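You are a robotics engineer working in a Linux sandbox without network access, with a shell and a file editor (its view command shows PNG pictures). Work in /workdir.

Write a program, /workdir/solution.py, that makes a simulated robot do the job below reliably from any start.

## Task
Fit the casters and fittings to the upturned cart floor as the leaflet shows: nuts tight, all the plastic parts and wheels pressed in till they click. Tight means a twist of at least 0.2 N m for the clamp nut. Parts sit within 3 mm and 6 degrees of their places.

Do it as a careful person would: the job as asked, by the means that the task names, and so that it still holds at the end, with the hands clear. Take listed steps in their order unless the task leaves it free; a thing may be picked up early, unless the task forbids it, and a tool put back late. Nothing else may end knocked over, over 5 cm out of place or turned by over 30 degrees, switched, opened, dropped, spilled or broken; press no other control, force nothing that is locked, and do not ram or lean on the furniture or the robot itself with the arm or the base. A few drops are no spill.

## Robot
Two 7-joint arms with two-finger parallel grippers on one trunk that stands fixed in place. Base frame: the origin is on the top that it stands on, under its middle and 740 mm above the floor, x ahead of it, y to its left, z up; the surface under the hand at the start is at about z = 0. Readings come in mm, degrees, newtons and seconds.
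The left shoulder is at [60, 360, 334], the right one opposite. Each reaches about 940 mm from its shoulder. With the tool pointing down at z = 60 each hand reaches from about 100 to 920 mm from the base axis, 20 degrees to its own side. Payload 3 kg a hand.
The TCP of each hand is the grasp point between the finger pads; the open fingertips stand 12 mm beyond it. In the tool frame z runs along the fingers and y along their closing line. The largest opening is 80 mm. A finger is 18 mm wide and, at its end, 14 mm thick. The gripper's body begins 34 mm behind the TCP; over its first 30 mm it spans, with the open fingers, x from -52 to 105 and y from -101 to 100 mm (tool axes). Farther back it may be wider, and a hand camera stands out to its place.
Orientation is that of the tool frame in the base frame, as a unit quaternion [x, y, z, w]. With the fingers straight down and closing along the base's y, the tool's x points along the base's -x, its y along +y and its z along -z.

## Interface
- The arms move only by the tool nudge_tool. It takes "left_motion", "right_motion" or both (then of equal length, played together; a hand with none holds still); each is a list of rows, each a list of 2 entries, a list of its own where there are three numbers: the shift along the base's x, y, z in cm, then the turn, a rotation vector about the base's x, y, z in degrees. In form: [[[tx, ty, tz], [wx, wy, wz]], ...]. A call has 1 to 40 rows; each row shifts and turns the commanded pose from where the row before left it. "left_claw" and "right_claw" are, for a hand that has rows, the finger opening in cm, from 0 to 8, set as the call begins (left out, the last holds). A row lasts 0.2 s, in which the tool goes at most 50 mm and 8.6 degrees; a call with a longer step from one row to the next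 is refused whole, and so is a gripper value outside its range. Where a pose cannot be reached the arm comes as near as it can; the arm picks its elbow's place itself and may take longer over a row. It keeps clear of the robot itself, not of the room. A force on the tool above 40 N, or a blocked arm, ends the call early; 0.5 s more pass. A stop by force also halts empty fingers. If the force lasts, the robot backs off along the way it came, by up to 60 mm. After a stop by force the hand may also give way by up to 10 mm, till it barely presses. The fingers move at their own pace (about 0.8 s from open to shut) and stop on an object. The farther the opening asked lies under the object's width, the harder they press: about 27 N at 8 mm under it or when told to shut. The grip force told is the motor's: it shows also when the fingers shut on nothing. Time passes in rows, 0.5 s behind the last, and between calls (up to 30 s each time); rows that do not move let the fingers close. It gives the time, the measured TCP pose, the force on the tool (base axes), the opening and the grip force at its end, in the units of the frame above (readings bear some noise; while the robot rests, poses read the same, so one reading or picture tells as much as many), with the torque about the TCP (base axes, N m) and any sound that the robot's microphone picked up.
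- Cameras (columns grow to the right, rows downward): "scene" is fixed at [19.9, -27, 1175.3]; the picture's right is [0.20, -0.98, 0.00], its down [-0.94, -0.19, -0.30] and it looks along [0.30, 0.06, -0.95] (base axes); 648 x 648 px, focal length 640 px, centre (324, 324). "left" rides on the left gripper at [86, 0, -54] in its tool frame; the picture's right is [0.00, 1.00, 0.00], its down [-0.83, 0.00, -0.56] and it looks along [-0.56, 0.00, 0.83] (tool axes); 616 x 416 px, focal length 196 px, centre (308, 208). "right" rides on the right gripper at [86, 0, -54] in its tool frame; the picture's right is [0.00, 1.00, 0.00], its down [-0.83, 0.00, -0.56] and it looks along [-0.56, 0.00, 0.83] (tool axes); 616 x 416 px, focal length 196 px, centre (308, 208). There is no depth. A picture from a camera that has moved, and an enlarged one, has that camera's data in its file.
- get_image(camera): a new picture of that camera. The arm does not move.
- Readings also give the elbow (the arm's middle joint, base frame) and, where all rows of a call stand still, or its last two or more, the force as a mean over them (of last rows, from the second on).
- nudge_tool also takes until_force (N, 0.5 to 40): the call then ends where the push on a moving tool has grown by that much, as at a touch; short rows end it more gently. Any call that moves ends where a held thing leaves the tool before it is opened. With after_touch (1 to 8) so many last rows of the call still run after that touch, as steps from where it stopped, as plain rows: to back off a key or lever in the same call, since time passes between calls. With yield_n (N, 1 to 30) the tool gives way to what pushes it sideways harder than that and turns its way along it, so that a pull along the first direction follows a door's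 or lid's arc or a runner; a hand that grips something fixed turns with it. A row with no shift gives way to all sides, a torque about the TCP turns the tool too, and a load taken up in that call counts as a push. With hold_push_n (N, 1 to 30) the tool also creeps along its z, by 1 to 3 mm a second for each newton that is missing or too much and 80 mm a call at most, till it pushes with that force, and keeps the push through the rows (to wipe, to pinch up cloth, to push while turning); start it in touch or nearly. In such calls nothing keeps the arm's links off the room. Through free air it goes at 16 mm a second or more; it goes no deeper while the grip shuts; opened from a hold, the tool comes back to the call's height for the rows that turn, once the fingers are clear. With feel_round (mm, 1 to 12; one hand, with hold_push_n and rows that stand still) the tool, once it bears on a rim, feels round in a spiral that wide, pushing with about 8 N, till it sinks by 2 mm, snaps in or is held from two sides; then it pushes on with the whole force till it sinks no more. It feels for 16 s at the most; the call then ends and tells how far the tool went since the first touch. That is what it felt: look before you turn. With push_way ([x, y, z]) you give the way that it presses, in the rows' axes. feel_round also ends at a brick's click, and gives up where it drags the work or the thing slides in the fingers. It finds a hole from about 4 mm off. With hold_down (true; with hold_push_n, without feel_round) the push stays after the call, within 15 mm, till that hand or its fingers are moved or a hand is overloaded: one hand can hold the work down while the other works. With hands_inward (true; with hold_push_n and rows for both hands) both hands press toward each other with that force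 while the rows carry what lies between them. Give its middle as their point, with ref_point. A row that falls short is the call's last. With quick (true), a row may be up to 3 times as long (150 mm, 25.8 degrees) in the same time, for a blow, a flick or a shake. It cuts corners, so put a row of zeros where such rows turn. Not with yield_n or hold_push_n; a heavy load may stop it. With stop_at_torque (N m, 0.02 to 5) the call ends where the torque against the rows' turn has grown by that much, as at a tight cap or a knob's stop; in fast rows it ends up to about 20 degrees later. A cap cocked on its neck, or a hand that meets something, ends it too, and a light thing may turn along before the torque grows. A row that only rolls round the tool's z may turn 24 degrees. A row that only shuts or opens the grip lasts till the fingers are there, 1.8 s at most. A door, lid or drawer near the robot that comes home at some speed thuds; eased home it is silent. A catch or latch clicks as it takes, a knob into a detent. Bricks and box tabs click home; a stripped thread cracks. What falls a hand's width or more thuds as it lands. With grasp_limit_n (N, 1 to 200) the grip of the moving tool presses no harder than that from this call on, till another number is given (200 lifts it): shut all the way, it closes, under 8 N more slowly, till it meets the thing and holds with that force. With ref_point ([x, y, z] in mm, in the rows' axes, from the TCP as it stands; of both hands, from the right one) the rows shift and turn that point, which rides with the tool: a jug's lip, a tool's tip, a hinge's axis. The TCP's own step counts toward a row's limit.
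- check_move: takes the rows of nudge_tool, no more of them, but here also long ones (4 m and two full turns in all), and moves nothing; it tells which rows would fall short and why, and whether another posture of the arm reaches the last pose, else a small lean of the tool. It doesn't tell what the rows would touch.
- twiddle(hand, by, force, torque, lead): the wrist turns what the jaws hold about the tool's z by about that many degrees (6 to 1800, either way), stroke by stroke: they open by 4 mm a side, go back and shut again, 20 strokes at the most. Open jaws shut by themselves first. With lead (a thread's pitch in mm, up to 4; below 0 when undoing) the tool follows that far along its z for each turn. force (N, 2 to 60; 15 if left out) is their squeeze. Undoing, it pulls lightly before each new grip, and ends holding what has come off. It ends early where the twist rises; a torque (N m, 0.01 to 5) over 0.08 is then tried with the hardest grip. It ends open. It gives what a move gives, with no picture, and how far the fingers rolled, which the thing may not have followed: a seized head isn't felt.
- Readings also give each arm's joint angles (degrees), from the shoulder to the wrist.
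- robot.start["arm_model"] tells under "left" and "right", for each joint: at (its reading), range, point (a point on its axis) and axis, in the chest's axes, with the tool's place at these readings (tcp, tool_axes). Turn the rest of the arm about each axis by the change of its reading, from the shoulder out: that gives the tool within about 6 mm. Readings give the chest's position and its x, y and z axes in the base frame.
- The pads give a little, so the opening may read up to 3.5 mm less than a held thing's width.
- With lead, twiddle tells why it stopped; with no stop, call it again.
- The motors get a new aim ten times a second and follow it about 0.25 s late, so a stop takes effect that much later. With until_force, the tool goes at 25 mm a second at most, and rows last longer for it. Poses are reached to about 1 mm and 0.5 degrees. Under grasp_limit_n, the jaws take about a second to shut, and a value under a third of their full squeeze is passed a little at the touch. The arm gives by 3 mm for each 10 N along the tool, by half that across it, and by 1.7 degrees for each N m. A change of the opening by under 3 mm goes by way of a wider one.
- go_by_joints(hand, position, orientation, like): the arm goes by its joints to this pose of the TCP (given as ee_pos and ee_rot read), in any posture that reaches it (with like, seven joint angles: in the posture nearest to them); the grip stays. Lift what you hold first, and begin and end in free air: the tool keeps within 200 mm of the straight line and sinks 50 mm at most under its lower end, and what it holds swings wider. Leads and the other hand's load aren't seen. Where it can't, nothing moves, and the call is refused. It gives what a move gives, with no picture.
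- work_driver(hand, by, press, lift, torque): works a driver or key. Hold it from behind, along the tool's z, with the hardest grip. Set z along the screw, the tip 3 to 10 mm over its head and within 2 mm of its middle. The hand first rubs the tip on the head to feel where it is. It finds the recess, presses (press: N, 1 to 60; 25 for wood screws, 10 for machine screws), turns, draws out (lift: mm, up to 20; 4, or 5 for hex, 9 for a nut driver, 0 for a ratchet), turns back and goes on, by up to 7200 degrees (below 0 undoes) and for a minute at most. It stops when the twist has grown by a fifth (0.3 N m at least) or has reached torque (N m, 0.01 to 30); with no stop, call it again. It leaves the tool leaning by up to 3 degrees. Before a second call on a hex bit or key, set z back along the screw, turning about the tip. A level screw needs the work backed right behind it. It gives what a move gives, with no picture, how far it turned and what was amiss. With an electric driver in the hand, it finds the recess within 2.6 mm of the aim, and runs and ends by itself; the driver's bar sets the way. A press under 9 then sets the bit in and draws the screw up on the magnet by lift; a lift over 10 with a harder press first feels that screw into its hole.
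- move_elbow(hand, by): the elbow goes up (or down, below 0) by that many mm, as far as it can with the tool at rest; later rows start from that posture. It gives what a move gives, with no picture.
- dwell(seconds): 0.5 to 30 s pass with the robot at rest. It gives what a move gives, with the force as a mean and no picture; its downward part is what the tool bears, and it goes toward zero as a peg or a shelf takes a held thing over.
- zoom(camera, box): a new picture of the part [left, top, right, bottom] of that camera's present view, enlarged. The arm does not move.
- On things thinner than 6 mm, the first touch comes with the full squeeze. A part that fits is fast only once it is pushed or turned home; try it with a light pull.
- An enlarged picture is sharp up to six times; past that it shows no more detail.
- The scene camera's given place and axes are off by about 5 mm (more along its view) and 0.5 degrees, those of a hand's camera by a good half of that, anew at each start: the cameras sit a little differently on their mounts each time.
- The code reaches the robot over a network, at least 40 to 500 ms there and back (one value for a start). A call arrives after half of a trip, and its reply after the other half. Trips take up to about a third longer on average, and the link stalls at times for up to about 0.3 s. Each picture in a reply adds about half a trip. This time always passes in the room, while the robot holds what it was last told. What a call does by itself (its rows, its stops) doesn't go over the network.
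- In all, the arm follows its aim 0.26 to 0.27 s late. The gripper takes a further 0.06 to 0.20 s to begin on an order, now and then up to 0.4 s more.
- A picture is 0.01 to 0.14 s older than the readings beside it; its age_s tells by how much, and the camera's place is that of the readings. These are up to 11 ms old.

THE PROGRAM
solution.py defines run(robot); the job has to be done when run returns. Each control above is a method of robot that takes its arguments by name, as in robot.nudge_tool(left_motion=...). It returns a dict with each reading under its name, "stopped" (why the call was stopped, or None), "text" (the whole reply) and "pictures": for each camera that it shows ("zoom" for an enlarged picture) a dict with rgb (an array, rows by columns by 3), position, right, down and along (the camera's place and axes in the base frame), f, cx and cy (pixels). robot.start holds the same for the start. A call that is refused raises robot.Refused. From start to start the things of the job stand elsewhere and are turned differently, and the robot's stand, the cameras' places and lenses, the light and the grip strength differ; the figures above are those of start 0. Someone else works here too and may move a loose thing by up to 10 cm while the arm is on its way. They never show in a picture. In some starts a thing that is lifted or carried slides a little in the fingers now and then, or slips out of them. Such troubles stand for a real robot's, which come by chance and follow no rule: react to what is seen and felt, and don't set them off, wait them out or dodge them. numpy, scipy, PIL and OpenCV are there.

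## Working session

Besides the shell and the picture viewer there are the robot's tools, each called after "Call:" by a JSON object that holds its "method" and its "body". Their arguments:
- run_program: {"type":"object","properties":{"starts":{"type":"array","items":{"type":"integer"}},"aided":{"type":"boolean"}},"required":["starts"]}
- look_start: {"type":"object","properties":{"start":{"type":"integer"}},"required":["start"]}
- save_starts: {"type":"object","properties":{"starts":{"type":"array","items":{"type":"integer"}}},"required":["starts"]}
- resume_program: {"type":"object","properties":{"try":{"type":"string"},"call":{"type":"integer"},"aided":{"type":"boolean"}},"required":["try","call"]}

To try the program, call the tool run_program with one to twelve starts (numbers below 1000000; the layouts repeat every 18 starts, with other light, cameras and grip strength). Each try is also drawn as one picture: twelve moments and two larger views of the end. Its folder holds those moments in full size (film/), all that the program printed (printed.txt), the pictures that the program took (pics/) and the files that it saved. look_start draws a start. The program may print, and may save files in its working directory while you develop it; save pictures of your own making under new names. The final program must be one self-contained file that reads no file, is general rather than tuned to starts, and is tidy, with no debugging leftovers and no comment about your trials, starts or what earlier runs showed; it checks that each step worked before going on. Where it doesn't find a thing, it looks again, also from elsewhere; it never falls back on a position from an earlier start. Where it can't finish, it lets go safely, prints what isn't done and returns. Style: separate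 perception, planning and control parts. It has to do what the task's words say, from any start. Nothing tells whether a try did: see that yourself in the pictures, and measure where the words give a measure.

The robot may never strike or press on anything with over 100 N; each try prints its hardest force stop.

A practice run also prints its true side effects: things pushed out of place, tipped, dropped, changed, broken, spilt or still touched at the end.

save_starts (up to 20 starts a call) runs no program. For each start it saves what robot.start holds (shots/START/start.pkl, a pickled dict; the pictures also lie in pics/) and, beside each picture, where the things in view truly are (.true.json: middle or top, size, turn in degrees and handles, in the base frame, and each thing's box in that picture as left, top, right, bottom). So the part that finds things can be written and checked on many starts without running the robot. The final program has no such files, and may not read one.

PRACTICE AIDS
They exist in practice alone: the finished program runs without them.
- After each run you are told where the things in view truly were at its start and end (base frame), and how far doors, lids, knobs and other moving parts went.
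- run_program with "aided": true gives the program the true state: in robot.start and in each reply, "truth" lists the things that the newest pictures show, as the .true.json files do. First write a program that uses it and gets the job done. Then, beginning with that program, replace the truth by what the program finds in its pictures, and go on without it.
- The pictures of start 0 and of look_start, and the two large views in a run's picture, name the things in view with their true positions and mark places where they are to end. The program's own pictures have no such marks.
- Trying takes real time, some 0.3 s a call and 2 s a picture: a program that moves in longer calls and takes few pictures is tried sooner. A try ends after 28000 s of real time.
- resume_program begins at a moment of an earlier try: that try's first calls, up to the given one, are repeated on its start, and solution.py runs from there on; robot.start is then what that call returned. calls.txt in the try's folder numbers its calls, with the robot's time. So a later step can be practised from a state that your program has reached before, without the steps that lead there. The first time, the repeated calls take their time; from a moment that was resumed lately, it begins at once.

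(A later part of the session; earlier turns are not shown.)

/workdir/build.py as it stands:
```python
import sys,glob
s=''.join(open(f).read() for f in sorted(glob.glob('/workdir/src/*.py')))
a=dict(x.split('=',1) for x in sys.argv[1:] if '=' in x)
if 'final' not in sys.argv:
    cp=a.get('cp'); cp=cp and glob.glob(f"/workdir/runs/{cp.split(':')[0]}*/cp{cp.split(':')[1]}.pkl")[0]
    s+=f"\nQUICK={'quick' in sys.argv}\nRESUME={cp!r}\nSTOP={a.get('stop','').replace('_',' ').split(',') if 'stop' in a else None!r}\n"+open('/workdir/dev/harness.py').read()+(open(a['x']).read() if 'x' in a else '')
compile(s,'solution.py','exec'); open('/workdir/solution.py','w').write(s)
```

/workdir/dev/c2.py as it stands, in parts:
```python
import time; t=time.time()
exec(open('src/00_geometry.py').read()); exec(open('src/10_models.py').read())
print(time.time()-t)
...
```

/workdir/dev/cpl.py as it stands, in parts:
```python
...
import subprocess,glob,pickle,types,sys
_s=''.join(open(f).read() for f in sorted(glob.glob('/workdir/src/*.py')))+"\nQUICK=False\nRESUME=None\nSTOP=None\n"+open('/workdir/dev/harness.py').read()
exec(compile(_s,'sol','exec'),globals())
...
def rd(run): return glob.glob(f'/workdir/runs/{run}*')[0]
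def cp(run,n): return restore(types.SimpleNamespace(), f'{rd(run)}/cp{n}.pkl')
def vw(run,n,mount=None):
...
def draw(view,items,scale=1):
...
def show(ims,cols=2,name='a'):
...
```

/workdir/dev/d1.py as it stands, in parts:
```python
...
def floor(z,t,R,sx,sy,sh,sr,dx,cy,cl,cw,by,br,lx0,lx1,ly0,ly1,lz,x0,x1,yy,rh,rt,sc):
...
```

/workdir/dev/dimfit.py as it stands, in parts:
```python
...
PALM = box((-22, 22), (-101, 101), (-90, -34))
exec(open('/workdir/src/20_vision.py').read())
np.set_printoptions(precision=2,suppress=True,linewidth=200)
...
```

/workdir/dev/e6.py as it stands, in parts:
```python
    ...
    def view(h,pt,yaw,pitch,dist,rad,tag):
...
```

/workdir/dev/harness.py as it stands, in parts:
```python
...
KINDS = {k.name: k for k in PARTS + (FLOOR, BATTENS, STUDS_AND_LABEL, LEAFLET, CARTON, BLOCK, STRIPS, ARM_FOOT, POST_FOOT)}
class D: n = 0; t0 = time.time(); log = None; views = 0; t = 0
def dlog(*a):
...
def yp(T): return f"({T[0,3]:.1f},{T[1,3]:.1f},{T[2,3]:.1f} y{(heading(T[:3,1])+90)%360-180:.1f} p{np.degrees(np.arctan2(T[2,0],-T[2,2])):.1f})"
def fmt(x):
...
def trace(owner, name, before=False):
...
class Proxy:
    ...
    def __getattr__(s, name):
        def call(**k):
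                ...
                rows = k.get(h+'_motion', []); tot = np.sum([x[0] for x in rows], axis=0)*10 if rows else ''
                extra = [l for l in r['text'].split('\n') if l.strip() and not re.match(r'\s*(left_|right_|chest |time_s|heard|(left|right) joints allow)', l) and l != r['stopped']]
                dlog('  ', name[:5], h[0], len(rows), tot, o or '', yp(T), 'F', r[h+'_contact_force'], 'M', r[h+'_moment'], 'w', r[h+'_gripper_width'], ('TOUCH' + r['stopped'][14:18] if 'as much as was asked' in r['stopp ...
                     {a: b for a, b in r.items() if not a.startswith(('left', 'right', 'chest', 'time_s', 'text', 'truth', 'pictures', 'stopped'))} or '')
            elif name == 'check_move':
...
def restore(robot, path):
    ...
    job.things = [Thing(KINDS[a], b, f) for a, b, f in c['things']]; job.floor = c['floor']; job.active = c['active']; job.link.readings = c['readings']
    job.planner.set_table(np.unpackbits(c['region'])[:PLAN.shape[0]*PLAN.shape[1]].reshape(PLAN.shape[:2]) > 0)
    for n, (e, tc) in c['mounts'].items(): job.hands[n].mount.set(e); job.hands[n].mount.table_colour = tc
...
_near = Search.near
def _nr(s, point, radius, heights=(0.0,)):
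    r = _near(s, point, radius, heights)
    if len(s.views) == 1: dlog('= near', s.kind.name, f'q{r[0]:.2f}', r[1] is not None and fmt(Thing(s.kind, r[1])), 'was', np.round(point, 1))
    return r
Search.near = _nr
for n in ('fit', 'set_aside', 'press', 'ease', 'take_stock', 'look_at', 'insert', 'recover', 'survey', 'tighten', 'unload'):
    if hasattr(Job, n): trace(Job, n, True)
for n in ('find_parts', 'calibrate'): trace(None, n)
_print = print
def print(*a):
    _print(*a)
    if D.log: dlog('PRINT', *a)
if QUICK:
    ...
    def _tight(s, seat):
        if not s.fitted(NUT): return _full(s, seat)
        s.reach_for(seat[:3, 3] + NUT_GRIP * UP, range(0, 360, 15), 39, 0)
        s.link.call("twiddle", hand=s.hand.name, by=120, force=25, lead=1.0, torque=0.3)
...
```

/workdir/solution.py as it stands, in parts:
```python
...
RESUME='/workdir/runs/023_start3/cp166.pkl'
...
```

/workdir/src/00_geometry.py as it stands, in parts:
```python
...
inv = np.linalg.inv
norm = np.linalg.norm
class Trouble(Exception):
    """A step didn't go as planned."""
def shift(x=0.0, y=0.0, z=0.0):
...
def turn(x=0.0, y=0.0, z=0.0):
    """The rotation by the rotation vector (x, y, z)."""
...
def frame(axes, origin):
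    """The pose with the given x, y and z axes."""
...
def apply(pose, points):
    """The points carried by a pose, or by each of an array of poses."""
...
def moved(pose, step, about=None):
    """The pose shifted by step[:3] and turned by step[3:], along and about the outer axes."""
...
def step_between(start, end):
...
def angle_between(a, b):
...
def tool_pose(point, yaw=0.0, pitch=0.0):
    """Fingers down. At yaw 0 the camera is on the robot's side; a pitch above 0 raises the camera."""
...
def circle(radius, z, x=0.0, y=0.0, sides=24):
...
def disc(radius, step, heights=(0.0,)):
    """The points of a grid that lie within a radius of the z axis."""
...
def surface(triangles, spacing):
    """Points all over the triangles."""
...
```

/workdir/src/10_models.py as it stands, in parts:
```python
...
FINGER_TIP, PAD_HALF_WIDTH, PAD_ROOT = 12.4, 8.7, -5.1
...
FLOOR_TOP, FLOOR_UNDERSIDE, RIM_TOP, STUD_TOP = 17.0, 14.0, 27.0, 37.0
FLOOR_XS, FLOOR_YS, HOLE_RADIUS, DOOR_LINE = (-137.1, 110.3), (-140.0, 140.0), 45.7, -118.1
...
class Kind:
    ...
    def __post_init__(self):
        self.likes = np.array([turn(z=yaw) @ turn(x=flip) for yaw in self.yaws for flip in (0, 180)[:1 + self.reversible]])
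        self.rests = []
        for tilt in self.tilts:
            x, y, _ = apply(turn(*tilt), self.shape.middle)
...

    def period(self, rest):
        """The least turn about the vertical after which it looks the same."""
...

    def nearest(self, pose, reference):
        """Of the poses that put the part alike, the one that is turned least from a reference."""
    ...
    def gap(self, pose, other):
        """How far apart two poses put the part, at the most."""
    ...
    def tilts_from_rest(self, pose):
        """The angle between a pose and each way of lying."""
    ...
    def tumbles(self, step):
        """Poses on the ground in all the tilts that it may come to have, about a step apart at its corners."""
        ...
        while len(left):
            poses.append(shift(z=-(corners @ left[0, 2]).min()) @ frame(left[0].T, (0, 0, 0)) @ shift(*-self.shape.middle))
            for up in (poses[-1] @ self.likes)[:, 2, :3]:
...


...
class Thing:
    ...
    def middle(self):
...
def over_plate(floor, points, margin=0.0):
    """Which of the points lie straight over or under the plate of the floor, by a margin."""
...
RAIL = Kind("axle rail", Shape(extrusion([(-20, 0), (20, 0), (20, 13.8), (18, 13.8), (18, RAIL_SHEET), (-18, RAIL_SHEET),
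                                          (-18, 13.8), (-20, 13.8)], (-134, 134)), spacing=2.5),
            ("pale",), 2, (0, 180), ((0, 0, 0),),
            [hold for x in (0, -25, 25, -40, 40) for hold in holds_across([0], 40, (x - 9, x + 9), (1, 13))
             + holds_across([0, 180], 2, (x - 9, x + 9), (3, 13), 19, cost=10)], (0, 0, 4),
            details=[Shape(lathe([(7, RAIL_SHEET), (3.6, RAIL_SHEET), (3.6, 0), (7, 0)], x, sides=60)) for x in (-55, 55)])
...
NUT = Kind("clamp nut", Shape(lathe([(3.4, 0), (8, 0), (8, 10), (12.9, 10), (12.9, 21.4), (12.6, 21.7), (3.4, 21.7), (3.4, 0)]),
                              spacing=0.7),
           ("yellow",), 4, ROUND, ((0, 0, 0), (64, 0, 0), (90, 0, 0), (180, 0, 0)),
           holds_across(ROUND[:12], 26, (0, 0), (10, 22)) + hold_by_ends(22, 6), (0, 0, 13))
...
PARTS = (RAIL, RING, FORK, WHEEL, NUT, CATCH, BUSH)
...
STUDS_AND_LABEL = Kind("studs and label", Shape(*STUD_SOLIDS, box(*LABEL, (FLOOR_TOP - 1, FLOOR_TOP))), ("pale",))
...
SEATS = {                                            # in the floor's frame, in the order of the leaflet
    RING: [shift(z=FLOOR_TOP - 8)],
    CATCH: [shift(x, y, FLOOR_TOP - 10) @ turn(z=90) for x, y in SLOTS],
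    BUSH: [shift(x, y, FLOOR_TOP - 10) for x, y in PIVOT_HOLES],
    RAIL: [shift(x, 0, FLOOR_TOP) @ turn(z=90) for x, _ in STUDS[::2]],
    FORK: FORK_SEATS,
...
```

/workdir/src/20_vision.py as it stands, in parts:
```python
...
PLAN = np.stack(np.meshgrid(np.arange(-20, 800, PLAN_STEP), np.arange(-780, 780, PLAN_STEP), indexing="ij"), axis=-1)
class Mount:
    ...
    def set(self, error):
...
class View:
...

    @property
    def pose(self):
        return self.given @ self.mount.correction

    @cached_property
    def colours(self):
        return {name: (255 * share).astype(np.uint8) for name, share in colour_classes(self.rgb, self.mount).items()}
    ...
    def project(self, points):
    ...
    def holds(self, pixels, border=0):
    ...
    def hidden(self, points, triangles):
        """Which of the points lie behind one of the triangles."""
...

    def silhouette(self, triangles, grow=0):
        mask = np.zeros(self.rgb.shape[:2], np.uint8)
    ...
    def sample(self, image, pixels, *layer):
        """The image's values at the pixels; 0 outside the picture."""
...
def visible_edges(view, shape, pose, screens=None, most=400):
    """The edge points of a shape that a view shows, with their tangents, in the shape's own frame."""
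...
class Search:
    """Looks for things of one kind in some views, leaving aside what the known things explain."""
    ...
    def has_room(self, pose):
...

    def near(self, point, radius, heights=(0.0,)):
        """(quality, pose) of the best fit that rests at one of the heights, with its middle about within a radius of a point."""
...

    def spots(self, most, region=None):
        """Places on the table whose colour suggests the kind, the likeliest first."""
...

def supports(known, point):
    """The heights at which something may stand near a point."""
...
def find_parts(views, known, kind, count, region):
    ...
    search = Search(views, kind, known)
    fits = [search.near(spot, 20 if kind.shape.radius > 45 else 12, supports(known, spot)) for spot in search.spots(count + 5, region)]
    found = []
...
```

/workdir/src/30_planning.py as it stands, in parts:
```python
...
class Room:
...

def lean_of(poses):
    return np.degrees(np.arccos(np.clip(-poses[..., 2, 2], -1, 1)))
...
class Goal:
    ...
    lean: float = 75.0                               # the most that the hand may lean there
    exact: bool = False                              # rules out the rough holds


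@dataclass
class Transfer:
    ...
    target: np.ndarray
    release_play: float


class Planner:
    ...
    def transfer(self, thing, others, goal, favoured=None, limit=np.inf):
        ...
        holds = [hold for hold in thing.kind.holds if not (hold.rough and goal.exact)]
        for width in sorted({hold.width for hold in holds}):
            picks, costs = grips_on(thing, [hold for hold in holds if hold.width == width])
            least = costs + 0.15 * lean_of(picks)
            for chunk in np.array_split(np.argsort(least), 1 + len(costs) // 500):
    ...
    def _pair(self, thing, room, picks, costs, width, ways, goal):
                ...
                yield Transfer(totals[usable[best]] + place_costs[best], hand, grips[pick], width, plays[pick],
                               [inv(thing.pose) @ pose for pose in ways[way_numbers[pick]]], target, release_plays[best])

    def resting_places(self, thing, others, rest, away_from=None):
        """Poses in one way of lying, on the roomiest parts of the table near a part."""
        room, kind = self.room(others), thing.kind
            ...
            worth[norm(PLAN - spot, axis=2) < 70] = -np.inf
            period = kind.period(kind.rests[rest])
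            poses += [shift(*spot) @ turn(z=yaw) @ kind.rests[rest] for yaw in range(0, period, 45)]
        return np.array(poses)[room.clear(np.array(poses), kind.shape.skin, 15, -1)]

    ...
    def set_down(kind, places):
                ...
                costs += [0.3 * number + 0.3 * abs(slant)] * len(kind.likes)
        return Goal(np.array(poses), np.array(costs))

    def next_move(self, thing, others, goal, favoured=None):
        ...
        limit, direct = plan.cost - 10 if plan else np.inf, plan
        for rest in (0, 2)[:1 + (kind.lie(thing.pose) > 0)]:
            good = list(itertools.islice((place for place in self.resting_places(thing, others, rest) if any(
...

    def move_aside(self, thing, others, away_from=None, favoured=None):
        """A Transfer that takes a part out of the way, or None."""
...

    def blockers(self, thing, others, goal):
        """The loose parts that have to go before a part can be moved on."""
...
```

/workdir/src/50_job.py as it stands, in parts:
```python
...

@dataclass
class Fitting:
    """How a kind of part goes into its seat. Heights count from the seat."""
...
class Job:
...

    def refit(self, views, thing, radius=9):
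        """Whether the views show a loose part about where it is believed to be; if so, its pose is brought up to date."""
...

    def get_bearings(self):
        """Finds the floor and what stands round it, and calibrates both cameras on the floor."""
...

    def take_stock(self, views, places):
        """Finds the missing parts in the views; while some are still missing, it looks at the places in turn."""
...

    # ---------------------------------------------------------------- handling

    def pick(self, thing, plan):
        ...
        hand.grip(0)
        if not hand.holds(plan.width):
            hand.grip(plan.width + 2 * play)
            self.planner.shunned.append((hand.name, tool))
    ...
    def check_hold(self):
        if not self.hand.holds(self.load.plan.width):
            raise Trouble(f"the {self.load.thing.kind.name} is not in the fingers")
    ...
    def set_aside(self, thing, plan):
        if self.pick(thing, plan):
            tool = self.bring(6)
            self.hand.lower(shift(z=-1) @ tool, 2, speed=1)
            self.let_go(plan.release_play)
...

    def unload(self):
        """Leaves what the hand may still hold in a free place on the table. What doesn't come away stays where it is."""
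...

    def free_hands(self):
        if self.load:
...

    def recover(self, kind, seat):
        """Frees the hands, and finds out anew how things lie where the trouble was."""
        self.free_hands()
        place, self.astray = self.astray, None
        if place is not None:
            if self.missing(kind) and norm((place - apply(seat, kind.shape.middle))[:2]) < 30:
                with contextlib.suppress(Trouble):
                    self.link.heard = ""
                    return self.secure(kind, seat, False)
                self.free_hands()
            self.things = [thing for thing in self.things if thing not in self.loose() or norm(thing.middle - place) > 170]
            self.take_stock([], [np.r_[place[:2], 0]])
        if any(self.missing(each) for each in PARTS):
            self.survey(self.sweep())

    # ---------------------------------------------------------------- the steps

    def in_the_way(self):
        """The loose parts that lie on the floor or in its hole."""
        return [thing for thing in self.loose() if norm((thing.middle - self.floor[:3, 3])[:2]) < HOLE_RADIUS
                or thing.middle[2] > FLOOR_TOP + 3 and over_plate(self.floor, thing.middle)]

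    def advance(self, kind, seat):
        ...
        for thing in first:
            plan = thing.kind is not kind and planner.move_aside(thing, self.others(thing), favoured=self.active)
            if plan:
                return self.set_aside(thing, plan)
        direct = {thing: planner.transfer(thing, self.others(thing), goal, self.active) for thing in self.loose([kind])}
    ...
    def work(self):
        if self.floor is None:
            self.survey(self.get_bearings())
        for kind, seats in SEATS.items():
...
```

```bash
cd /workdir && python - <<'E'
def sub(f,a,b,n=1):
    s=open(f).read(); assert s.count(a)>=1,(f,a); s=s.replace(a,b,n); open(f,'w').write(s)
def cut(f,a,b,new):
    s=open(f).read(); i=s.index(a); j=s.index(b,i); open(f,'w').write(s[:i]+new+s[j:])
f='src/10_models.py'
cut(f,'        self.rests = []\n','    def period(','''        self.rests = [self.grounded(turn(*tilt), self.raised) for tilt in self.tilts]

    def grounded(self, pose, height=0.0):
        """The pose shifted so that the part's middle is over the origin and its lowest point at a height."""
        x, y, _ = apply(pose, self.shape.middle)
        return shift(-x, -y, height - apply(pose, self.shape.corners)[:, 2].min()) @ pose

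''')
sub(f,'''            poses.append(shift(z=-(corners @ left[0, 2]).min()) @ frame(left[0].T, (0, 0, 0)) @ shift(*-self.shape.middle))''','''            poses.append(self.grounded(frame(left[0].T, (0, 0, 0))))''')
sub(f,'''    @property
    def askew(self):''','''    @property
    def bottom(self):
        return apply(self.pose, self.kind.shape.corners)[:, 2].min()

    @property
    def askew(self):''')
f='src/20_vision.py'
cut(f,'    def near(self','    def spots(self','''    def near(self, point, radius, rests=None):
        """(quality, pose) of the best fit with its middle about within a radius of a point, in one of the ways of lying."""
        kind, step = self.kind, max(2.0, radius / 7)
        rests = rests or [shift(z=z) @ rest for rest in kind.rests for z in supports(self.known, point)]
        point = np.r_[point[:2], apply(rests[-1], kind.shape.middle)[2]]
        views, screens, offsets = self.best_views(point), self.screens(point), disc(radius, step)
        yaw_step = np.clip(np.degrees(2 * step / kind.shape.radius), 3, 15)
        poses = [shift(*point[:2]) @ turn(z=yaw) @ rest for rest in rests
                 for yaw in (np.arange(0, kind.period(rest), yaw_step) if kind.period(rest) > 15 else [0])]
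        ranked = sorted((self.scan(views[:2], pose, offsets, step, screens) for pose in poses), key=lambda guess: -guess[0])
        fits, tried = [(0.0, None)], []
        for score, pose in ranked:
            lie = kind.lie(pose)
            alike = [other for way, other in tried if way == lie]
            if score <= 0.7 * ranked[0][0] or len(alike) >= 3 or any(
                    angle_between(pose[:2, :3].ravel(), other[:2, :3].ravel()) < 20 and abs(pose[2, 3] - other[2, 3]) < 1
                    for other in alike):
                continue
            tried.append((lie, pose))
            pose = self.refine(views, pose, screens, max(3.0, radius / 5))
            if self.has_room(pose):
                fits.append((self.quality(views, pose, screens) * (0.95 if lie else 1), pose))
        return max(fits, key=lambda fit: fit[0])

    def anyhow(self, point, guesses):
        """(quality, pose) of the best fit near a point, at any tilt and height. This takes views from several sides."""
        kind, shape, views = self.kind, self.kind.shape, self.views
        step = np.clip(shape.radius / 6, 4, 12)
        screens, offsets = self.screens(point), disc(4.5 * step, step, np.arange(0, 45, step))
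        poses = [shift(*point[:2]) @ turn(z=yaw) @ pose for pose in kind.tumbles(1.2 * step)
                 for yaw in np.arange(0, kind.period(pose), np.degrees(1.7 * step / shape.radius))]
        guesses, fits, chance = list(guesses), [(0.0, 0.0, None)], np.random.default_rng(0)
        for _, pose in sorted((self.scan(views, pose, offsets, step, None) for pose in poses), key=lambda guess: -guess[0]):
            if len(guesses) < 30 and all(kind.gap(pose, other) > 1.5 * step for other in guesses):
                guesses.append(pose)
        for reach, leaders in ((step, 4), (step / 1.5, 2), (step / 2, 0)):
            for pose in (self.refine(views, guess, screens, reach, level=False) for guess in guesses):
                if self.has_room(pose) and Thing(kind, pose).bottom > -3:
                    quality = self.quality(views, pose, screens)
                    length = sum(len(visible_edges(view, shape, pose, screens, 5000)[0]) for view in views)
                    fits.append((quality * length ** 0.5, quality, pose))
            fits.sort(key=lambda fit: -fit[0])
            spread = np.r_[[reach / 2] * 3, np.degrees(reach / np.ptp(shape.corners, axis=0)[[[1, 2], [0, 2], [0, 1]]].max(axis=1)) * 1.5]
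            guesses = [pose @ moved(np.eye(4), chance.normal(0, spread), shape.middle)
                       for _, _, pose in fits[:leaders] if pose is not None for _ in range(4)]
        self.dbg = fits
        return fits[0][1:]

''')
sub(f,'''def supports(known, point):''','''def supports(known, point):''')
sub(f,'search.near(spot, 20 if kind.shape.radius > 45 else 12, supports(known, spot)) for spot in search.spots(count + 5, region)]','search.near(spot, 20 if kind.shape.radius > 45 else 12) for spot in search.spots(count + 5, region)]')
E
grep -n "def supports" -A12 src/20_vision.py; grep -n "def find_station" -A14 src/20_vision.py
```

```text
452:def supports(known, point):
453-    """The heights at which something may stand near a point."""
454-    heights = [0.0]
455-    for thing in known:
456-        local = apply(inv(thing.pose), np.r_[point[:2], 0])[:2]
457-        corners = thing.kind.shape.corners
458-        if thing.kind in (BLOCK, FLOOR) and np.all((local > corners[:, :2].min(axis=0)) & (local < corners[:, :2].max(axis=0))):
459-            heights = [8.0, 16.0] if thing.kind is BLOCK else [0.0, FLOOR_TOP]
460-    return heights
461-
462-
463-def find_station(views, region):
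464-    """The floor and the other large things on the table."""
463:def find_station(views, region):
464-    """The floor and the other large things on the table."""
465-    known = [Thing(ARM_FOOT, shift(60, y)) for y in (360, -360)] + [Thing(POST_FOOT, shift())]
466-    for kind, radius in ((FLOOR, 20), (LEAFLET, 42), (BLOCK, 20), (STRIPS, 20), (CARTON, 42)):
467-        search = Search(views, kind, known)
468-        fits = [search.near(spot, radius) for spot in search.spots(2, ndimage.binary_dilation(region, iterations=30))]
469-        quality, pose = max(fits, key=lambda fit: fit[0], default=(0, None))
470-        if quality > 0.35:
471-            known += [Thing(each, pose) for each in (FLOOR_PIECES if kind is FLOOR else [kind])]
472-    return known
473-
474-
475-def find_parts(views, known, kind, count, region):
476-    """Up to count more things of a kind, each with the quality of its fit."""
477-    if not count:
```

```bash
cd /workdir && python - <<'E'
def sub(f,a,b,n=1):
    s=open(f).read(); assert s.count(a)>=1,(f,a); s=s.replace(a,b,n); open(f,'w').write(s)
def cut(f,a,b,new):
    s=open(f).read(); i=s.index(a); j=s.index(b,i); open(f,'w').write(s[:i]+new+s[j:])
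f='src/30_planning.py'
sub(f,'''def lean_of(poses):''','''def pinches_on(thing):
    """(width, tool poses, costs) of grips across the whole of a part, in whatever way it lies."""
    balance, grips = apply(thing.pose, thing.kind.balance), {}
    points = apply(thing.pose, surface(thing.kind.shape.triangles, 1.5))
    points = points[norm(points - balance, axis=1) < 70]
    for yaw, pitch in itertools.product(range(0, 360, 10), (0, 20, -20, 40)):
        tool = tool_pose(balance, yaw, pitch)
        local = apply(inv(tool), points)
        for x, depth in itertools.product((0, -6, 6, -12, 12, -24, 24, -36, 36), (5, 8, 11, 14, 17)):
            slab = local[np.abs(local[:, 0] - x) < PAD_HALF_WIDTH - 1]
            if len(slab) < 20:
                continue
            tip = slab[:, 2].min() + depth
            pinched = slab[slab[:, 2] < tip]
            low, high = pinched[:, 1].min(), pinched[:, 1].max()
            one, other = pinched[pinched[:, 1] < low + 0.8][:, ::2], pinched[pinched[:, 1] > high - 0.8][:, ::2]
            offset = np.maximum(np.maximum(one.min(axis=0) - other.max(axis=0), other.min(axis=0) - one.max(axis=0)), 0)
            skew = np.degrees(np.arctan2(norm(offset), high - low))
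            flare = np.ptp(slab[slab[:, 2] < tip + 2, 1]) - (high - low)
            if skew < 35 and flare < 3 and high - low < 68:
                pose = tool @ shift(x, (low + high) / 2, tip - FINGER_TIP)
                cost = 0.6 * skew + 5 * flare + 60 / depth + 0.25 * norm((apply(pose, (0, 0, 8)) - balance)[:2])
                grips.setdefault(2 * np.ceil((high - low) / 2), []).append((pose, cost))
    return [(width, *map(np.array, zip(*found))) for width, found in grips.items()]


def lean_of(poses):''')
sub(f,'''    exact: bool = False                              # rules out the rough holds
''','''    exact: bool = False                              # rules out the rough holds
    anyhow: bool = False                             # any grip will do, as it doesn't matter how the part comes to lie
''')
sub(f,'''    release_play: float
''','''    release_play: float
    anyhow: bool
''')
sub(f,'''        for width in sorted({hold.width for hold in holds}):
            picks, costs = grips_on(thing, [hold for hold in holds if hold.width == width])
''','''        grips = [(width, *grips_on(thing, [hold for hold in holds if hold.width == width]))
                 for width in sorted({hold.width for hold in holds})]
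        for width, picks, costs in grips + (pinches_on(thing) if goal.anyhow else []):
''')
sub(f,'''target, release_plays[best])''','''target, release_plays[best], goal.anyhow)''')
sub(f,'''        """Poses in one way of lying, on the roomiest parts of the table near a part."""''','''        """Poses with the tilt of rest, on the roomiest parts of the table near a part."""''')
sub(f,'''            period = kind.period(kind.rests[rest])
            poses += [shift(*spot) @ turn(z=yaw) @ kind.rests[rest] for yaw in range(0, period, 45)]
''','''            poses += [shift(*spot) @ turn(z=yaw) @ kind.grounded(rest) for yaw in range(0, kind.period(rest), 45)]
''')
sub(f,'''        for rest in (0, 2)[:1 + (kind.lie(thing.pose) > 0)]:''','''        for rest in kind.rests[:3:2] if kind.lie(thing.pose) else kind.rests[:1]:''')
cut(f,'    def move_aside(','    def blockers(','''    def dump(self, thing, others, away_from=None):
        """The goal of leaving a part on the table with the tilt that it has."""
        places = self.resting_places(thing, others, thing.pose, away_from)
        poses = (places[:, None] @ thing.kind.likes[::3] if thing.kind.period(thing.pose) == 15 else places).reshape(-1, 4, 4)
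        return Goal(poses, np.linspace(0, 6, len(poses)), anyhow=True)

    def move_aside(self, thing, others, away_from=None, favoured=None):
        """A Transfer that takes a part out of the way, or None."""
        for lie in [] if thing.askew else sorted({0, thing.kind.lie(thing.pose)}):
            places = self.resting_places(thing, others, thing.kind.rests[lie], away_from)
            plan = self.transfer(thing, others, self.set_down(thing.kind, places), favoured, 70)
            if plan:
                return plan
        return self.transfer(thing, others, self.dump(thing, others, away_from), favoured)

    def put_down(self, hand, thing, others, tool, width):
        """Tool poses at which a hand can leave the part that it holds on the table, the best first."""
        room, goal = self.room(others), self.dump(thing, others)
        tools = goal.poses @ inv(thing.pose) @ tool
        costs = goal.costs + self.fit_cost(room, shift(z=8) @ tools, width)[0] + self.reach_cost(hand, room, tools)
        return [tools[index] for index in np.argsort(costs)[:3] if np.isfinite(costs[index])]

''')
sub(f,'''        return Goal(np.array(poses), np.array(costs))''','''        return Goal(np.reshape(poses, (-1, 4, 4)), np.array(costs))''')

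f='src/50_job.py'
cut(f,'    def refit(','    def get_bearings(','''    def on_bare_table(self, thing):
        """Whether a part has nothing under it or close beside it."""
        room = self.planner.room(self.others(thing))
        return thing.bottom < 2 and room.heights(apply(thing.pose, thing.kind.shape.skin), 4).max() < 1

    def refit(self, views, thing, radius=9):
        """Whether the views show a loose part about where it is believed to be; if so, its pose is brought up to date."""
        kind = thing.kind
        rests = kind.rests if self.on_bare_table(thing) else [kind.grounded(thing.pose, thing.bottom)]
        quality, pose = Search(views, kind, self.others(thing)).near(thing.middle, radius, rests)
        if quality > SEEN:
            thing.pose = kind.nearest(pose, thing.pose)
        return quality > SEEN

    def examine(self, thing):
        """Like refit, with new pictures. Among other things a part may lie in any way, so it is looked at from three sides."""
        kind, radius = thing.kind, thing.kind.shape.radius + 45
        distance, yaw = max(170, 1.3 * radius), self.hand.yaw if self.active else 0
        if self.on_bare_table(thing):
            return self.refit([self.look_at(thing.middle, distance, radius)], thing, 14)
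        views = [self.look_at(thing.middle, distance, radius, side, 5) for side in (yaw, yaw + 115, yaw + 230)]
        seats = [self.floor @ seat for seat in SEATS[kind][self.fitted(kind):][:1]]
        quality, pose = Search(views, kind, self.others(thing)).anyhow(thing.middle, [thing.pose, *seats])
        if quality > SEEN:
            thing.pose = pose
        return quality > SEEN

''')
cut(f,'    def take_stock(','    # ---------------------------------------------------------------- handling','''    def take_stock(self, views, places=(), untouched=False):
        """Finds the missing parts in the views; while some are still missing, it looks at the places in turn.

        Parts that nobody has touched yet can be trusted to rest on level ground.
        """
        doubted = []
        for place in [None, *places]:
            if not any(self.missing(kind) for kind in PARTS):
                break
            with contextlib.suppress(Trouble):
                if place is not None:
                    views = views[-11:] + [self.look_at(place, 230, 230)]
                for kind in PARTS:
                    for quality, thing in find_parts(views, self.things, kind, self.missing(kind), self.planner.region):
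                        if not self.missing(kind) or any(other.kind is kind and norm(other.middle - thing.middle) < 12 for other in doubted):
                            continue
                        doubted.append(Thing(kind, thing.pose))
                        if quality > SURE and (untouched or self.on_bare_table(thing)) or self.examine(thing):
                            self.things.append(thing)

    def survey(self, views, untouched=False):
        """Finds the missing parts, wherever they are on the table."""
        ys = PLAN[self.planner.region][:, 1]
        places = [np.r_[x, y, 0] for x in (130, 660, 400) for y in np.linspace(ys.min() + 110, ys.max() - 110, 4)]
        self.take_stock(views, places, untouched)

    def forget_moved(self, views):
        """Forgets the loose parts that the views show to be gone."""
        for thing in self.loose():
            plain = [view for view in views if view.shows(thing.middle, self.others(thing))]
            if plain and not self.refit(plain, thing):
                self.things.remove(thing)

    def look_anew(self, place):
        """Finds out how things lie round a place where something went wrong."""
        self.things = [thing for thing in self.things if thing not in self.loose() or norm((thing.middle - place)[:2]) > 15]
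        yaw = self.hand.yaw
        views = [self.look_at(np.r_[place[:2], 15], 240, 190, side, 20) for side in (yaw, yaw + 120)]
        self.forget_moved(views)
        self.take_stock(views)

''')
sub(f,'''        if not hand.holds(plan.width):
            hand.grip(plan.width + 2 * play)''','''        if not hand.holds(None if plan.anyhow else plan.width):
            hand.grip(plan.width + 2 * play)''')
sub(f,'''        if not self.hand.holds(self.load.plan.width):''','''        if not self.hand.holds(None if self.load.plan.anyhow else self.load.plan.width):''')
sub(f,'''        if self.pick(thing, plan):
            tool = self.bring(6)
''','''        if not self.pick(thing, plan):
            return
        if plan.anyhow:
            self.unload([plan.target @ plan.grip])
            self.look_anew(self.astray)
        else:
            tool = self.bring(6)
''')
cut(f,'    def unload(','    def free_hands(','''    def unload(self, places=()):
        """Leaves what the hand may still hold in a free place on the table. What doesn't come away stays where it is."""
        hand, load, play = self.hand, self.load, 4
        if hand.holds() and not hand.play(hand.rows_to([shift(z=25) @ hand.pose], 5), until_force=12):
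            thing = Thing(load.thing.kind, hand.pose @ load.in_hand)
            for tool in [*places, *self.planner.put_down(hand.name, thing, self.things, hand.pose, load.plan.width), load.source]:
                with contextlib.suppress(Trouble):
                    if hand.holds():
                        self.travel(hand, shift(z=30) @ tool)
                        play = 4 if tool is load.source else 10
                    break
            if hand.holds():
                hand.lower(shift(z=-hand.pose[2, 3]) @ hand.pose, 2, speed=2)
        self.let_go(play)

''')
cut(f,'    def recover(','    # ---------------------------------------------------------------- the steps','''    def recover(self, kind, seat):
        """Frees the hands, and finds out anew how things lie. A part that has got into its seat is finished there."""
        self.free_hands()
        place, self.astray = self.astray, None
        at_seat = place is not None and self.missing(kind) and norm((place - apply(seat, kind.shape.middle))[:2]) < 30
        if place is not None:
            self.look_anew(place)
        seated = [thing for thing in self.loose([kind]) if is_entering(thing, seat)]
        if at_seat and (seated or self.missing(kind)):
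            self.things, self.link.heard = [thing for thing in self.things if thing not in seated], ""
            with contextlib.suppress(Trouble):
                return self.secure(kind, seat, False)
            self.free_hands()
            self.look_anew(place)
        if any(self.missing(each) for each in PARTS):
            views = self.sweep()
            self.forget_moved(views)
            self.survey(views)

''')
sub(f,'''@dataclass
class Load:''','''def is_entering(thing, seat):
    """Whether a part is in its seat, or well on its way in."""
    step = step_between(seat, thing.kind.nearest(thing.pose, seat))
    return norm(step[:2]) < 4 and -3 < step[2] < FITTINGS[thing.kind].caught + 1 and norm(step[3:]) < 12


@dataclass
class Load:''')
sub(f,'''        """The loose parts that lie on the floor or in its hole."""
        return [thing for thing in self.loose() if norm((thing.middle - self.floor[:3, 3])[:2]) < HOLE_RADIUS
                or thing.middle[2] > FLOOR_TOP + 3 and over_plate(self.floor, thing.middle)]
''','''        """The loose parts that lie askew, on the floor or in its hole."""
        return [thing for thing in self.loose() if thing.askew or norm((thing.middle - self.floor[:3, 3])[:2]) < HOLE_RADIUS
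                or thing.middle[2] > FLOOR_TOP + 3 and over_plate(self.floor, thing.middle)]
''')
sub(f,'''            plan = thing.kind is not kind and planner.move_aside(thing, self.others(thing), favoured=self.active)
            if plan:
''','''            usable = thing.kind is kind and not thing.askew and planner.transfer(thing, self.others(thing), goal, limit=42)
            plan = not usable and planner.move_aside(thing, self.others(thing), favoured=self.active)
            if plan:
''')
sub(f,'''            self.survey(self.get_bearings())''','''            self.survey(self.get_bearings(), untouched=True)''')
f='src/20_vision.py'
sub(f,'''    def silhouette(self''','''    def shows(self, point, things):
        """Whether a point is in plain view among the things."""
        return self.sample(~self.hand_mask, self.project(point + 20 * circle(1, 0, sides=6))).all() and not self.hidden(
            point[None], np.concatenate([thing.triangles for thing in things]))[0]

    def silhouette(self''')
f='dev/harness.py'
sub(f,'''def _nr(s, point, radius, heights=(0.0,)):
    r = _near(s, point, radius, heights)
    if len(s.views) == 1:''','''def _nr(s, point, radius, rests=None):
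    r = _near(s, point, radius, rests)
    if len(s.views) == 1:''')
sub(f,'''Search.near = _nr
''','''Search.near = _nr
_any = Search.anyhow
def _an(s, point, guesses):
    t = time.process_time(); r = _any(s, point, guesses)
    if D.log: pickle.dump((s.kind.name, [v.id for v in s.views], [(k.kind.name, k.pose, k.fitted) for k in s.known], point, guesses, r), open(f'a{D.n}.pkl', 'wb'))
    dlog('= anyhow', s.kind.name, f'q{r[0]:.2f}', r[1] is not None and (fmt(Thing(s.kind, r[1])), r[1][2, :3]), 'was', np.round(point, 1), f'cpu {time.process_time()-t:.0f}'); return r
Search.anyhow = _an
''')
sub(f,"'survey', 'tighten', 'unload'):","'survey', 'tighten', 'unload', 'look_anew', 'examine'):")
sub(f,"for n in ('find_parts', 'calibrate'): trace(None, n)","""trace(None, 'calibrate'); _fp = find_parts
def find_parts(views, known, kind, count, region):
    r = _fp(views, known, kind, count, region)
    if count: dlog('= find_parts', kind.name, count, fmt(r))
    return r""")
sub(f,"""extra = [l for l in r['text'].split('\\n') if l.strip() and not re.match(r'\\s*(left_|""","""extra = [l for l in r['text'].split('\\n') if l.strip() and not re.match(r'\\s*(stops so far|left_|""")
sub(f,"a.startswith(('left', 'right',","a.startswith(('stops so far', 'left', 'right',")
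E
cat > dev/e_drop.py <<'E'

# forced drops: once per seat, with a chance
import zlib
CH = dict(rng=None, armed=None, done=set()); DROP_P = 0.6
_fit0 = Job.fit
def _fit(s, thing, plan, seat):
    if CH['rng'] is None: CH['rng'] = np.random.default_rng(zlib.crc32(s.floor.tobytes()) + D.n)
    key = (thing.kind.name, s.fitted(thing.kind)); CH['job'] = s; CH['key'] = key
    CH['armed'] = None
    if key not in CH['done'] and (not DROP_KINDS or thing.kind.name in DROP_KINDS):
        u = CH['rng'].random()
        if CH['rng'].random() < DROP_P: CH['armed'] = 'travel' if u < 0.45 else 'hover' if u < 0.85 else 'settled'
        else: CH['done'].add(key)
    try: return _fit0(s, thing, plan, seat)
    finally: CH['armed'] = None
Job.fit = _fit
DROP_KINDS = ()
def _drop(hand):
    dlog('DROP', CH['armed'], CH['key'], yp(hand.pose)); CH['armed'] = None; CH['done'].add(CH['key'])
    hand.play([STILL], hand.opening + 7); hand.play([STILL] * 3); hand.play([STILL], 0)
    raise Trouble('forced drop')
_move0 = Hand.move
def _move(s, *poses, **k):
    if CH['armed'] == 'travel' and CH['job'].load and len(poses) > 2:
        P = traced([s.pose, *poses], 8, 4); d = norm(P[:, :2, 3] - P[-1, :2, 3], axis=1)
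        i = max(1, int(np.argmax(d < CH['rng'].uniform(8, 110)))); _move0(s, *thinned(P[:i + 1])); _drop(s)
    return _move0(s, *poses, **k)
Hand.move = _move
_cu0 = Hand.close_up
def _cu(s, *a):
    if CH['armed'] in ('hover', 'travel') and CH['job'].load: _drop(s)
    return _cu0(s, *a)
Hand.close_up = _cu
_lo0 = Hand.lower
def _lo(s, *a, **k):
    if CH['armed'] == 'settled' and CH['job'].load: _drop(s)
    return _lo0(s, *a, **k)
Hand.lower = _lo
E
cat > dev/t20.py <<'E'
from cpl import *
cv2.setNumThreads(1)
job=cp('023_start5',247)
V=[vw('023_start5',n) for n in (247, 263, 269)]
known=[t for t in job.things if not (t.kind is RAIL and t.middle[2]>15)]
S=Search(V,RAIL,known); t=time.time(); p=np.array([522,138.])
q,pose=S.anyhow(np.r_[p,30],[]); print(q,fmt(Thing(RAIL,pose)),RAIL.tilts_from_rest(pose),time.time()-t)
for m,q,p in S.dbg[:6]: print(f'{m:.1f} {q:.2f}',fmt(Thing(RAIL,p)),p[2,:3])
show([draw(v,[(RAIL.shape,pose)]) for v in V],3)
th=Thing(RAIL,pose); t=time.time(); g=pinches_on(th); print([(w,len(c),c.min().round()) for w,_,c in g],time.time()-t)
pl=job.planner.move_aside(th,known); print(fmt(pl), fmt(th.pose@pl.grip), time.time()-t)
E
cd dev && export OMP_NUM_THREADS=1 OPENBLAS_NUM_THREADS=1 && python t20.py
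```

```text
= anyhow axle rail q0.73 ('axle rail@[519.4 124.1  40.1]L0', array([-0.09,  0.25,  0.96])) was [522. 138.  30.] cpu 16
0.7343837631912254 axle rail@[519.4 124.1  40.1]L0 [15.27] 15.95290994644165
33.0 0.73 axle rail@[519.4 124.1  40.1]L0 [-0.09  0.25  0.96]
31.7 0.70 axle rail@[519.4 118.5  31.7]L0 [ 0.11 -0.07  0.99]
30.8 0.69 axle rail@[516.6 115.7  40.3]L0 [-0.09  0.24  0.97]
30.6 0.70 axle rail@[520.5 123.6  36.1]L0 [-0.09 -0.11  0.99]
30.0 0.66 axle rail@[521.3 122.8  31.5]L0 [ 0.13 -0.32  0.94]
29.6 0.66 axle rail@[519.5 115.3  33.4]L0 [ 0.09 -0.3   0.95]
[(np.float64(48.0), 138, np.float64(12.0)), (np.float64(50.0), 249, np.float64(11.0)), (np.float64(42.0), 260, np.float64(4.0)), (np.float64(46.0), 242, np.float64(8.0)), (np.float64(30.0), 46, np.float64(20.0)), (np.float64(32.0), 76, np.float64(19.0)), (np.float64(44.0), 205, np.float64(6.0)), (np.float64(36.0), 31, np.float64(28.0)), (np.float64(40.0), 26, np.float64(13.0)), (np.float64(16.0), 18, np.float64(30.0)), (np.float64(52.0), 62, np.float64(11.0)), (np.float64(20.0), 19, np.float64(24.0)), (np.float64(34.0), 57, np.float64(26.0)), (np.float64(38.0), 28, np.float64(21.0)), (np.float64(58.0), 142, np.float64(10.0)), (np.float64(54.0), 101, np.float64(17.0)), (np.float64(62.0), 84, np.float64(16.0)), (np.float64(22.0), 87, np.float64(20.0)), (np.float64(68.0), 95, np.float64(11.0)), (np.float64(28.0), 32, np.float64(22.0)), (np.float64(64.0), 49, np.float64(15.0)), (np.float64(24.0), 79, np.float64(21.0)), (np.float64(60.0), 47, np.float64(16.0)), (np.float64(66.0), 88, np.float64(10.0)), (np.float64(26.0), 19, np.float64(24.0)), (np.float64(56.0), 152, np.float64(11.0)), (np.float64(6.0), 112, np.float64(23.0)), (np.float64(4.0), 213, np.float64(12.0)), (np.float64(8.0), 19, np.float64(31.0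)), (np.float64(12.0), 24, np.float64(23.0)), (np.float64(18.0), 30, np.float64(20.0)), (np.float64(10.0), 25, np.float64(21.0)), (np.float64(14.0), 29, np.float64(21.0)), (np.float64(0.0), 1, np.float64(30.0))] 1.2330377101898193
<left c14 w58.0 p6.0,6.0 o0 to(527.7,519.4,30.3 y40.0 p-0.0)> (519.1,123.5,46.7 y40.0 p-0.0) 3.7268035411834717
```

```bash
cd /workdir && python - <<'E'
def sub(f,a,b,n=1):
    s=open(f).read(); assert s.count(a)>=1,(f,a); s=s.replace(a,b,n); open(f,'w').write(s)
f='src/30_planning.py'
sub(f,'''            slab = local[np.abs(local[:, 0] - x) < PAD_HALF_WIDTH - 1]
            if len(slab) < 20:''','''            around = local[np.abs(local[:, 0] - x) < PAD_HALF_WIDTH + 1]
            slab = around[np.abs(around[:, 0] - x) < PAD_HALF_WIDTH - 1]
            if len(slab) < 20:''')
sub(f,"flare = np.ptp(slab[slab[:, 2] < tip + 2, 1]) - (high - low)","flare = np.ptp(around[around[:, 2] < tip + 2, 1]) - (high - low)")
sub(f,"and high - low < 68:","and 1 < high - low < 68:")
E
grep -h CP runs/017_start2/log.txt | head -20; ls runs/017_start2/*.pkl | grep cp; sed -i 's/DROP_P = 0.6/DROP_P = 1.0/' dev/e_drop.py
```

```text
[111 t209 r12] CP door catch [309.18  59.65   7.  ]
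[135 t248 r52] CP pivot bush [308.73 215.65   7.  ]
[167 t303 r99] CP pivot bush [309.42 -24.35   7.  ]
[202 t360 r147] CP axle rail [502.18  96.21  17.  ]
[230 t427 r225] CP axle rail [352.18  95.78  17.  ]
[255 t474 r278] CP caster fork [501.93 182.21  19.  ]
runs/017_start2/cp111.pkl
runs/017_start2/cp135.pkl
runs/017_start2/cp167.pkl
runs/017_start2/cp202.pkl
runs/017_start2/cp230.pkl
runs/017_start2/cp255.pkl
```

```bash
cd /workdir && python - <<'E'
s=open('dev/harness.py').read()
s=s.replace("    job.planner.set_table(np.unpackbits","    if job.missing(STUDS_AND_LABEL): job.things.append(Thing(STUDS_AND_LABEL, job.floor))\n    job.planner.set_table(np.unpackbits")
s=s.replace("        if not s.fitted(NUT): return _full(s, seat)\n","        if not s.fitted(NUT) and not RESUME: return _full(s, seat)\n")
open('dev/harness.py','w').write(s)
E
python build.py quick cp=017_start2:255 stop=clamp_nut x=dev/e_drop.py
```

```text
(no output)
```

Call:
{"method": "resume_program", "body": {"try": "017_start2", "call": 255}}

```text
start 2: the program ran to its end; ended at 1068 s after 266 calls; force stops 0; side effects: none; picture: runs/035_start2/film.png
truly, at the start (base frame, mm): axle rail middle [391.0, 520.0, 7.0], turned -90.0 degrees; axle rail middle [547.0, 497.0, 7.0], turned -109.0 degrees; caster fork middle [195.0, 193.0, 20.0], turned -102.0 degrees; caster fork middle [311.0, 266.0, 20.0], turned -75.0 degrees; caster fork middle [435.0, 293.0, 20.0], turned -44.0 degrees; caster fork middle [240.0, 428.0, 20.0], turned 106.0 degrees; canister ring middle [483.0, -98.0, 14.0], turned -91.0 degrees; door catch middle [370.0, -125.0, 13.0], turned -8.0 degrees; door catch middle [279.0, -424.0, 13.0], turned 81.0 degrees; pivot bush middle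 [453.0, -183.0, 12.0], turned 11.0 degrees; pivot bush middle [338.0, -404.0, 12.0], turned -143.0 degrees; clamp nut middle [158.0, -5.0, 11.0], turned 60.0 degrees; clamp nut middle [221.0, 131.0, 11.0], turned -58.0 degrees; clamp nut middle [359.0, -294.0, 11.0], turned 88.0 degrees; clamp nut middle [567.0, -212.0, 11.0], turned -2.0 degrees; small wheel middle [141.0, -150.0, 25.0], turned 10.0 degrees
truly, at the end (base frame, mm): axle rail middle [502.0, 97.0, 24.0], turned -90.0 degrees; axle rail middle [352.0, 97.0, 24.0], turned 90.0 degrees; caster fork middle [503.0, 10.0, 39.0], turned -180.0 degrees; caster fork middle [352.0, 11.0, 39.0], turned 180.0 degrees; caster fork middle [502.0, 181.0, 39.0], turned 0.0 degrees; caster fork middle [351.0, 181.0, 39.0], turned 0.0 degrees; canister ring middle [427.0, 96.0, 23.0], turned -31.0 degrees; door catch middle [309.0, 132.0, 20.0], turned -90.0 degrees; door catch middle [309.0, 60.0, 20.0], turned 90.0 degrees; pivot bush middle [309.0, 216.0, 19.0], turned -79.0 degrees; pivot bush middle [309.0, -24.0, 19.0], turned -96.0 degrees; clamp nut middle [158.0, -5.0, 11.0], turned 60.0 degrees; clamp nut middle [221.0, 131.0, 11.0], turned -58.0 degrees; clamp nut middle [359.0, -294.0, 11.0], turned 88.0 degrees; clamp nut middle [567.0, -212.0, 11.0], turned -2.0 degrees; small wheel middle [141.0, -150.0, 25.0], turned 10.0 degrees
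Trying again: forced drop.
Trying again: forced drop.
Trying again: forced drop.
Trying again: forced drop.
fitted 11 calls 521 sim 1068 real 785 cpu 176 rss 363
```

```bash
cd /workdir && cat > S <<'E'
#!/bin/bash
# story of a run: only the decisions
/workdir/L "$@" | grep -E "DROP|TROUBLE|anyhow|find_parts|> (fit|set_aside|press|examine|survey|look_anew|unload)|EXC|Error|40 N|REFUSED" | grep -v -E "! (insert|press|look_at|tighten|unload|examine)"
E
chmod +x S; W=170 ./S 035 | head -90
```

```text
[255 t0] > fit caster fork@[434.2 293.7 19.9]L0,<left c7 w30 p6.0,6.0 o0 to(501.9,199.7,47.4 y-89.8 p0.0)>,(501.9,182.2,19.0 y0.2 p180.0)
[271 t498] DROP travel (caster fork, 0) (460.0,283.1,100.6 y-124.3 p0.8)
[274 t502] ! fit TROUBLE forced drop
[274 t502] > unload 
[276 t507] > look_anew [450.03 268.87 91.64]
[284 t519] = find_parts caster fork 1 [[0.62,caster fork@[450.3 281.1 19.9]L0],[0.16,caster fork@[472.2 253.6 19.9]L0]]
[284 t519] > fit caster fork@[450.3 281.1 19.9]L0,<left c4 w30 p6.0,6.0 o0 to(501.9,199.7,48.9 y-89.8 p0.0)>,(501.9,182.2,19.0 y0.2 p180.0)
[308 t576] > fit caster fork@[194.9 192.8 19.9]L0,<right c25 w30 p6.0,6.0 o0 to(502.5,-12.3,47.5 y90.2 p-10.0)>,(502.4,10.2,19.0 y-179.8 p180.0)
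[326 t614] DROP travel (caster fork, 1) (462.3,22.8,100.6 y101.8 p-5.1)
[329 t619] ! fit TROUBLE forced drop
[329 t619] > unload 
[331 t623] > look_anew [457.86 43.96 90.05]
[339 t635] = find_parts caster fork 1 [[0.27,caster fork@[460.8 30.2 53.8]L3],[0.16,caster fork@[431.9 31.9 35. ]L1]]
[339 t635] > examine caster fork@[460.8 30.2 53.8]L3
[352 t678] = anyhow caster fork q0.44 (caster fork@[457. 29.9 49.2]L0, array([ 0.06, -0.28, 0.96])) was [460.8 30.2 53.8] cpu 50
[352 t678] > set_aside caster fork@[457. 29.9 49.2]L0,<right c8 w32.0 p6.0,6.0 o0 to(456.7,334.2,45.1 y90.0 p-0.0)>
[365 t726] > unload [(456.7,334.2,45.1 y90.0 p-0.0)]
[372 t741] > look_anew [454.04 348.23 31.82]
[380 t752] = find_parts caster fork 1 [[0.65,caster fork@[455. 354.4 19.9]L0],[0.07,caster fork@[711.8 340.5 18. ]L2]]
[380 t752] > fit caster fork@[455. 354.4 19.9]L0,<right c5 w30 p6.0,6.0 o0 to(502.5,-7.3,48.9 y90.2 p0.0)>,(502.4,10.2,19.0 y-179.8 p180.0)
[405 t808] > fit caster fork@[311.7 265.1 19.9]L0,<right c28 w30 p3.5,6.0 o0 to(351.8,211.3,47.4 y90.2 p0.0)>,(351.9,181.8,19.0 y0.2 p180.0)
[422 t832] DROP travel (caster fork, 2) (339.1,270.8,100.3 y17.9 p-0.1)
[425 t837] ! fit TROUBLE forced drop
[425 t837] > unload 
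[427 t841] > look_anew [311.12 261.68 91.56]
[435 t853] = find_parts caster fork 1 [[0.60,caster fork@[288.3 258.6 19.9]L0],[0.32,caster fork@[ 62. 688.6 36.8]L3]]
[435 t853] > fit caster fork@[239.5 428.8 19.9]L0,<left c29 w30 p6.0,6.0 o0 to(351.9,197.1,47.2 y-89.8 p50.0)>,(351.9,181.8,19.0 y0.2 p180.0)
[467 t925] > fit caster fork@[288.3 258.6 19.9]L0,<right c37 w30 p3.5,6.0 o0 to(352.5,-11.7,60.9 y90.2 p0.0)>,(352.4,9.8,19.0 y-179.8 p180.0)
[490 t972] DROP settled (caster fork, 3) (351.8,-8.6,86.9 y89.9 p5.2)
[493 t976] ! fit TROUBLE forced drop
[493 t976] > unload 
[495 t980] > look_anew [352.12 11.68 63.61]
[503 t992] = find_parts caster fork 1 [[0.27,caster fork@[ 411.3 -261.6 52.8]L3]]
[503 t992] > examine caster fork@[ 411.3 -261.6 52.8]L3
[516 t1028] = anyhow caster fork q0.02 (caster fork@[ 436.8 -244.2 22.6]L2, array([ 0.85, 0.35, -0.4 ])) was [ 411.3 -261.6 52.8] cpu 38
[516 t1028] > press caster fork,(352.4,9.8,19.0 y-179.8 p180.0)
```

```bash
cd /workdir && cat > dev/an.py <<'E'
# an.py RUN N [redo] : show an anyhow case
from cpl import *
cv2.setNumThreads(1)
def case(run,n):
    name,ids,known,point,guesses,r=pickle.load(open(f'{rd(run)}/a{n}.pkl','rb'))
    return Search([vw(run,i) for i in ids],KINDS[name],[Thing(KINDS[a],b,f) for a,b,f in known]),point,guesses,r
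if __name__=='__main__':
    ims=[]
    for x in sys.argv[1:]:
        if ':' not in x: continue
        run,n=x.split(':'); S,point,guesses,r=case(run,n)
        if 'redo' in sys.argv:
            r=S.anyhow(point,guesses)
            for m,q,p in S.dbg[:5]: print(f'   {m:.1f} {q:.2f}',fmt(Thing(S.kind,p)),p[2,:3])
        ims+=[draw(v,[(S.kind.shape,r[1])] if r[1] is not None else [])[:,100:-100] for v in S.views]
    show(ims,3 if len(ims)<7 else 6)
E
cd dev && export OMP_NUM_THREADS=1 OPENBLAS_NUM_THREADS=1 && python an.py 035:352 redo
```

```text
= anyhow caster fork q0.44 ('caster fork@[457.   29.9  49.2]L0', array([ 0.06, -0.28,  0.96])) was [460.8  30.2  53.8] cpu 48
   21.8 0.44 caster fork@[457.   29.9  49.2]L0 [ 0.06 -0.28  0.96]
   21.8 0.44 caster fork@[456.9  30.   49.1]L0 [ 0.06 -0.29  0.96]
   21.6 0.44 caster fork@[457.3  29.9  49.5]L0 [ 0.07 -0.27  0.96]
   21.6 0.44 caster fork@[457.1  29.9  49.3]L0 [ 0.09 -0.28  0.96]
   17.6 0.37 caster fork@[456.6  29.3  48.2]L0 [ 0.07 -0.32  0.94]
```

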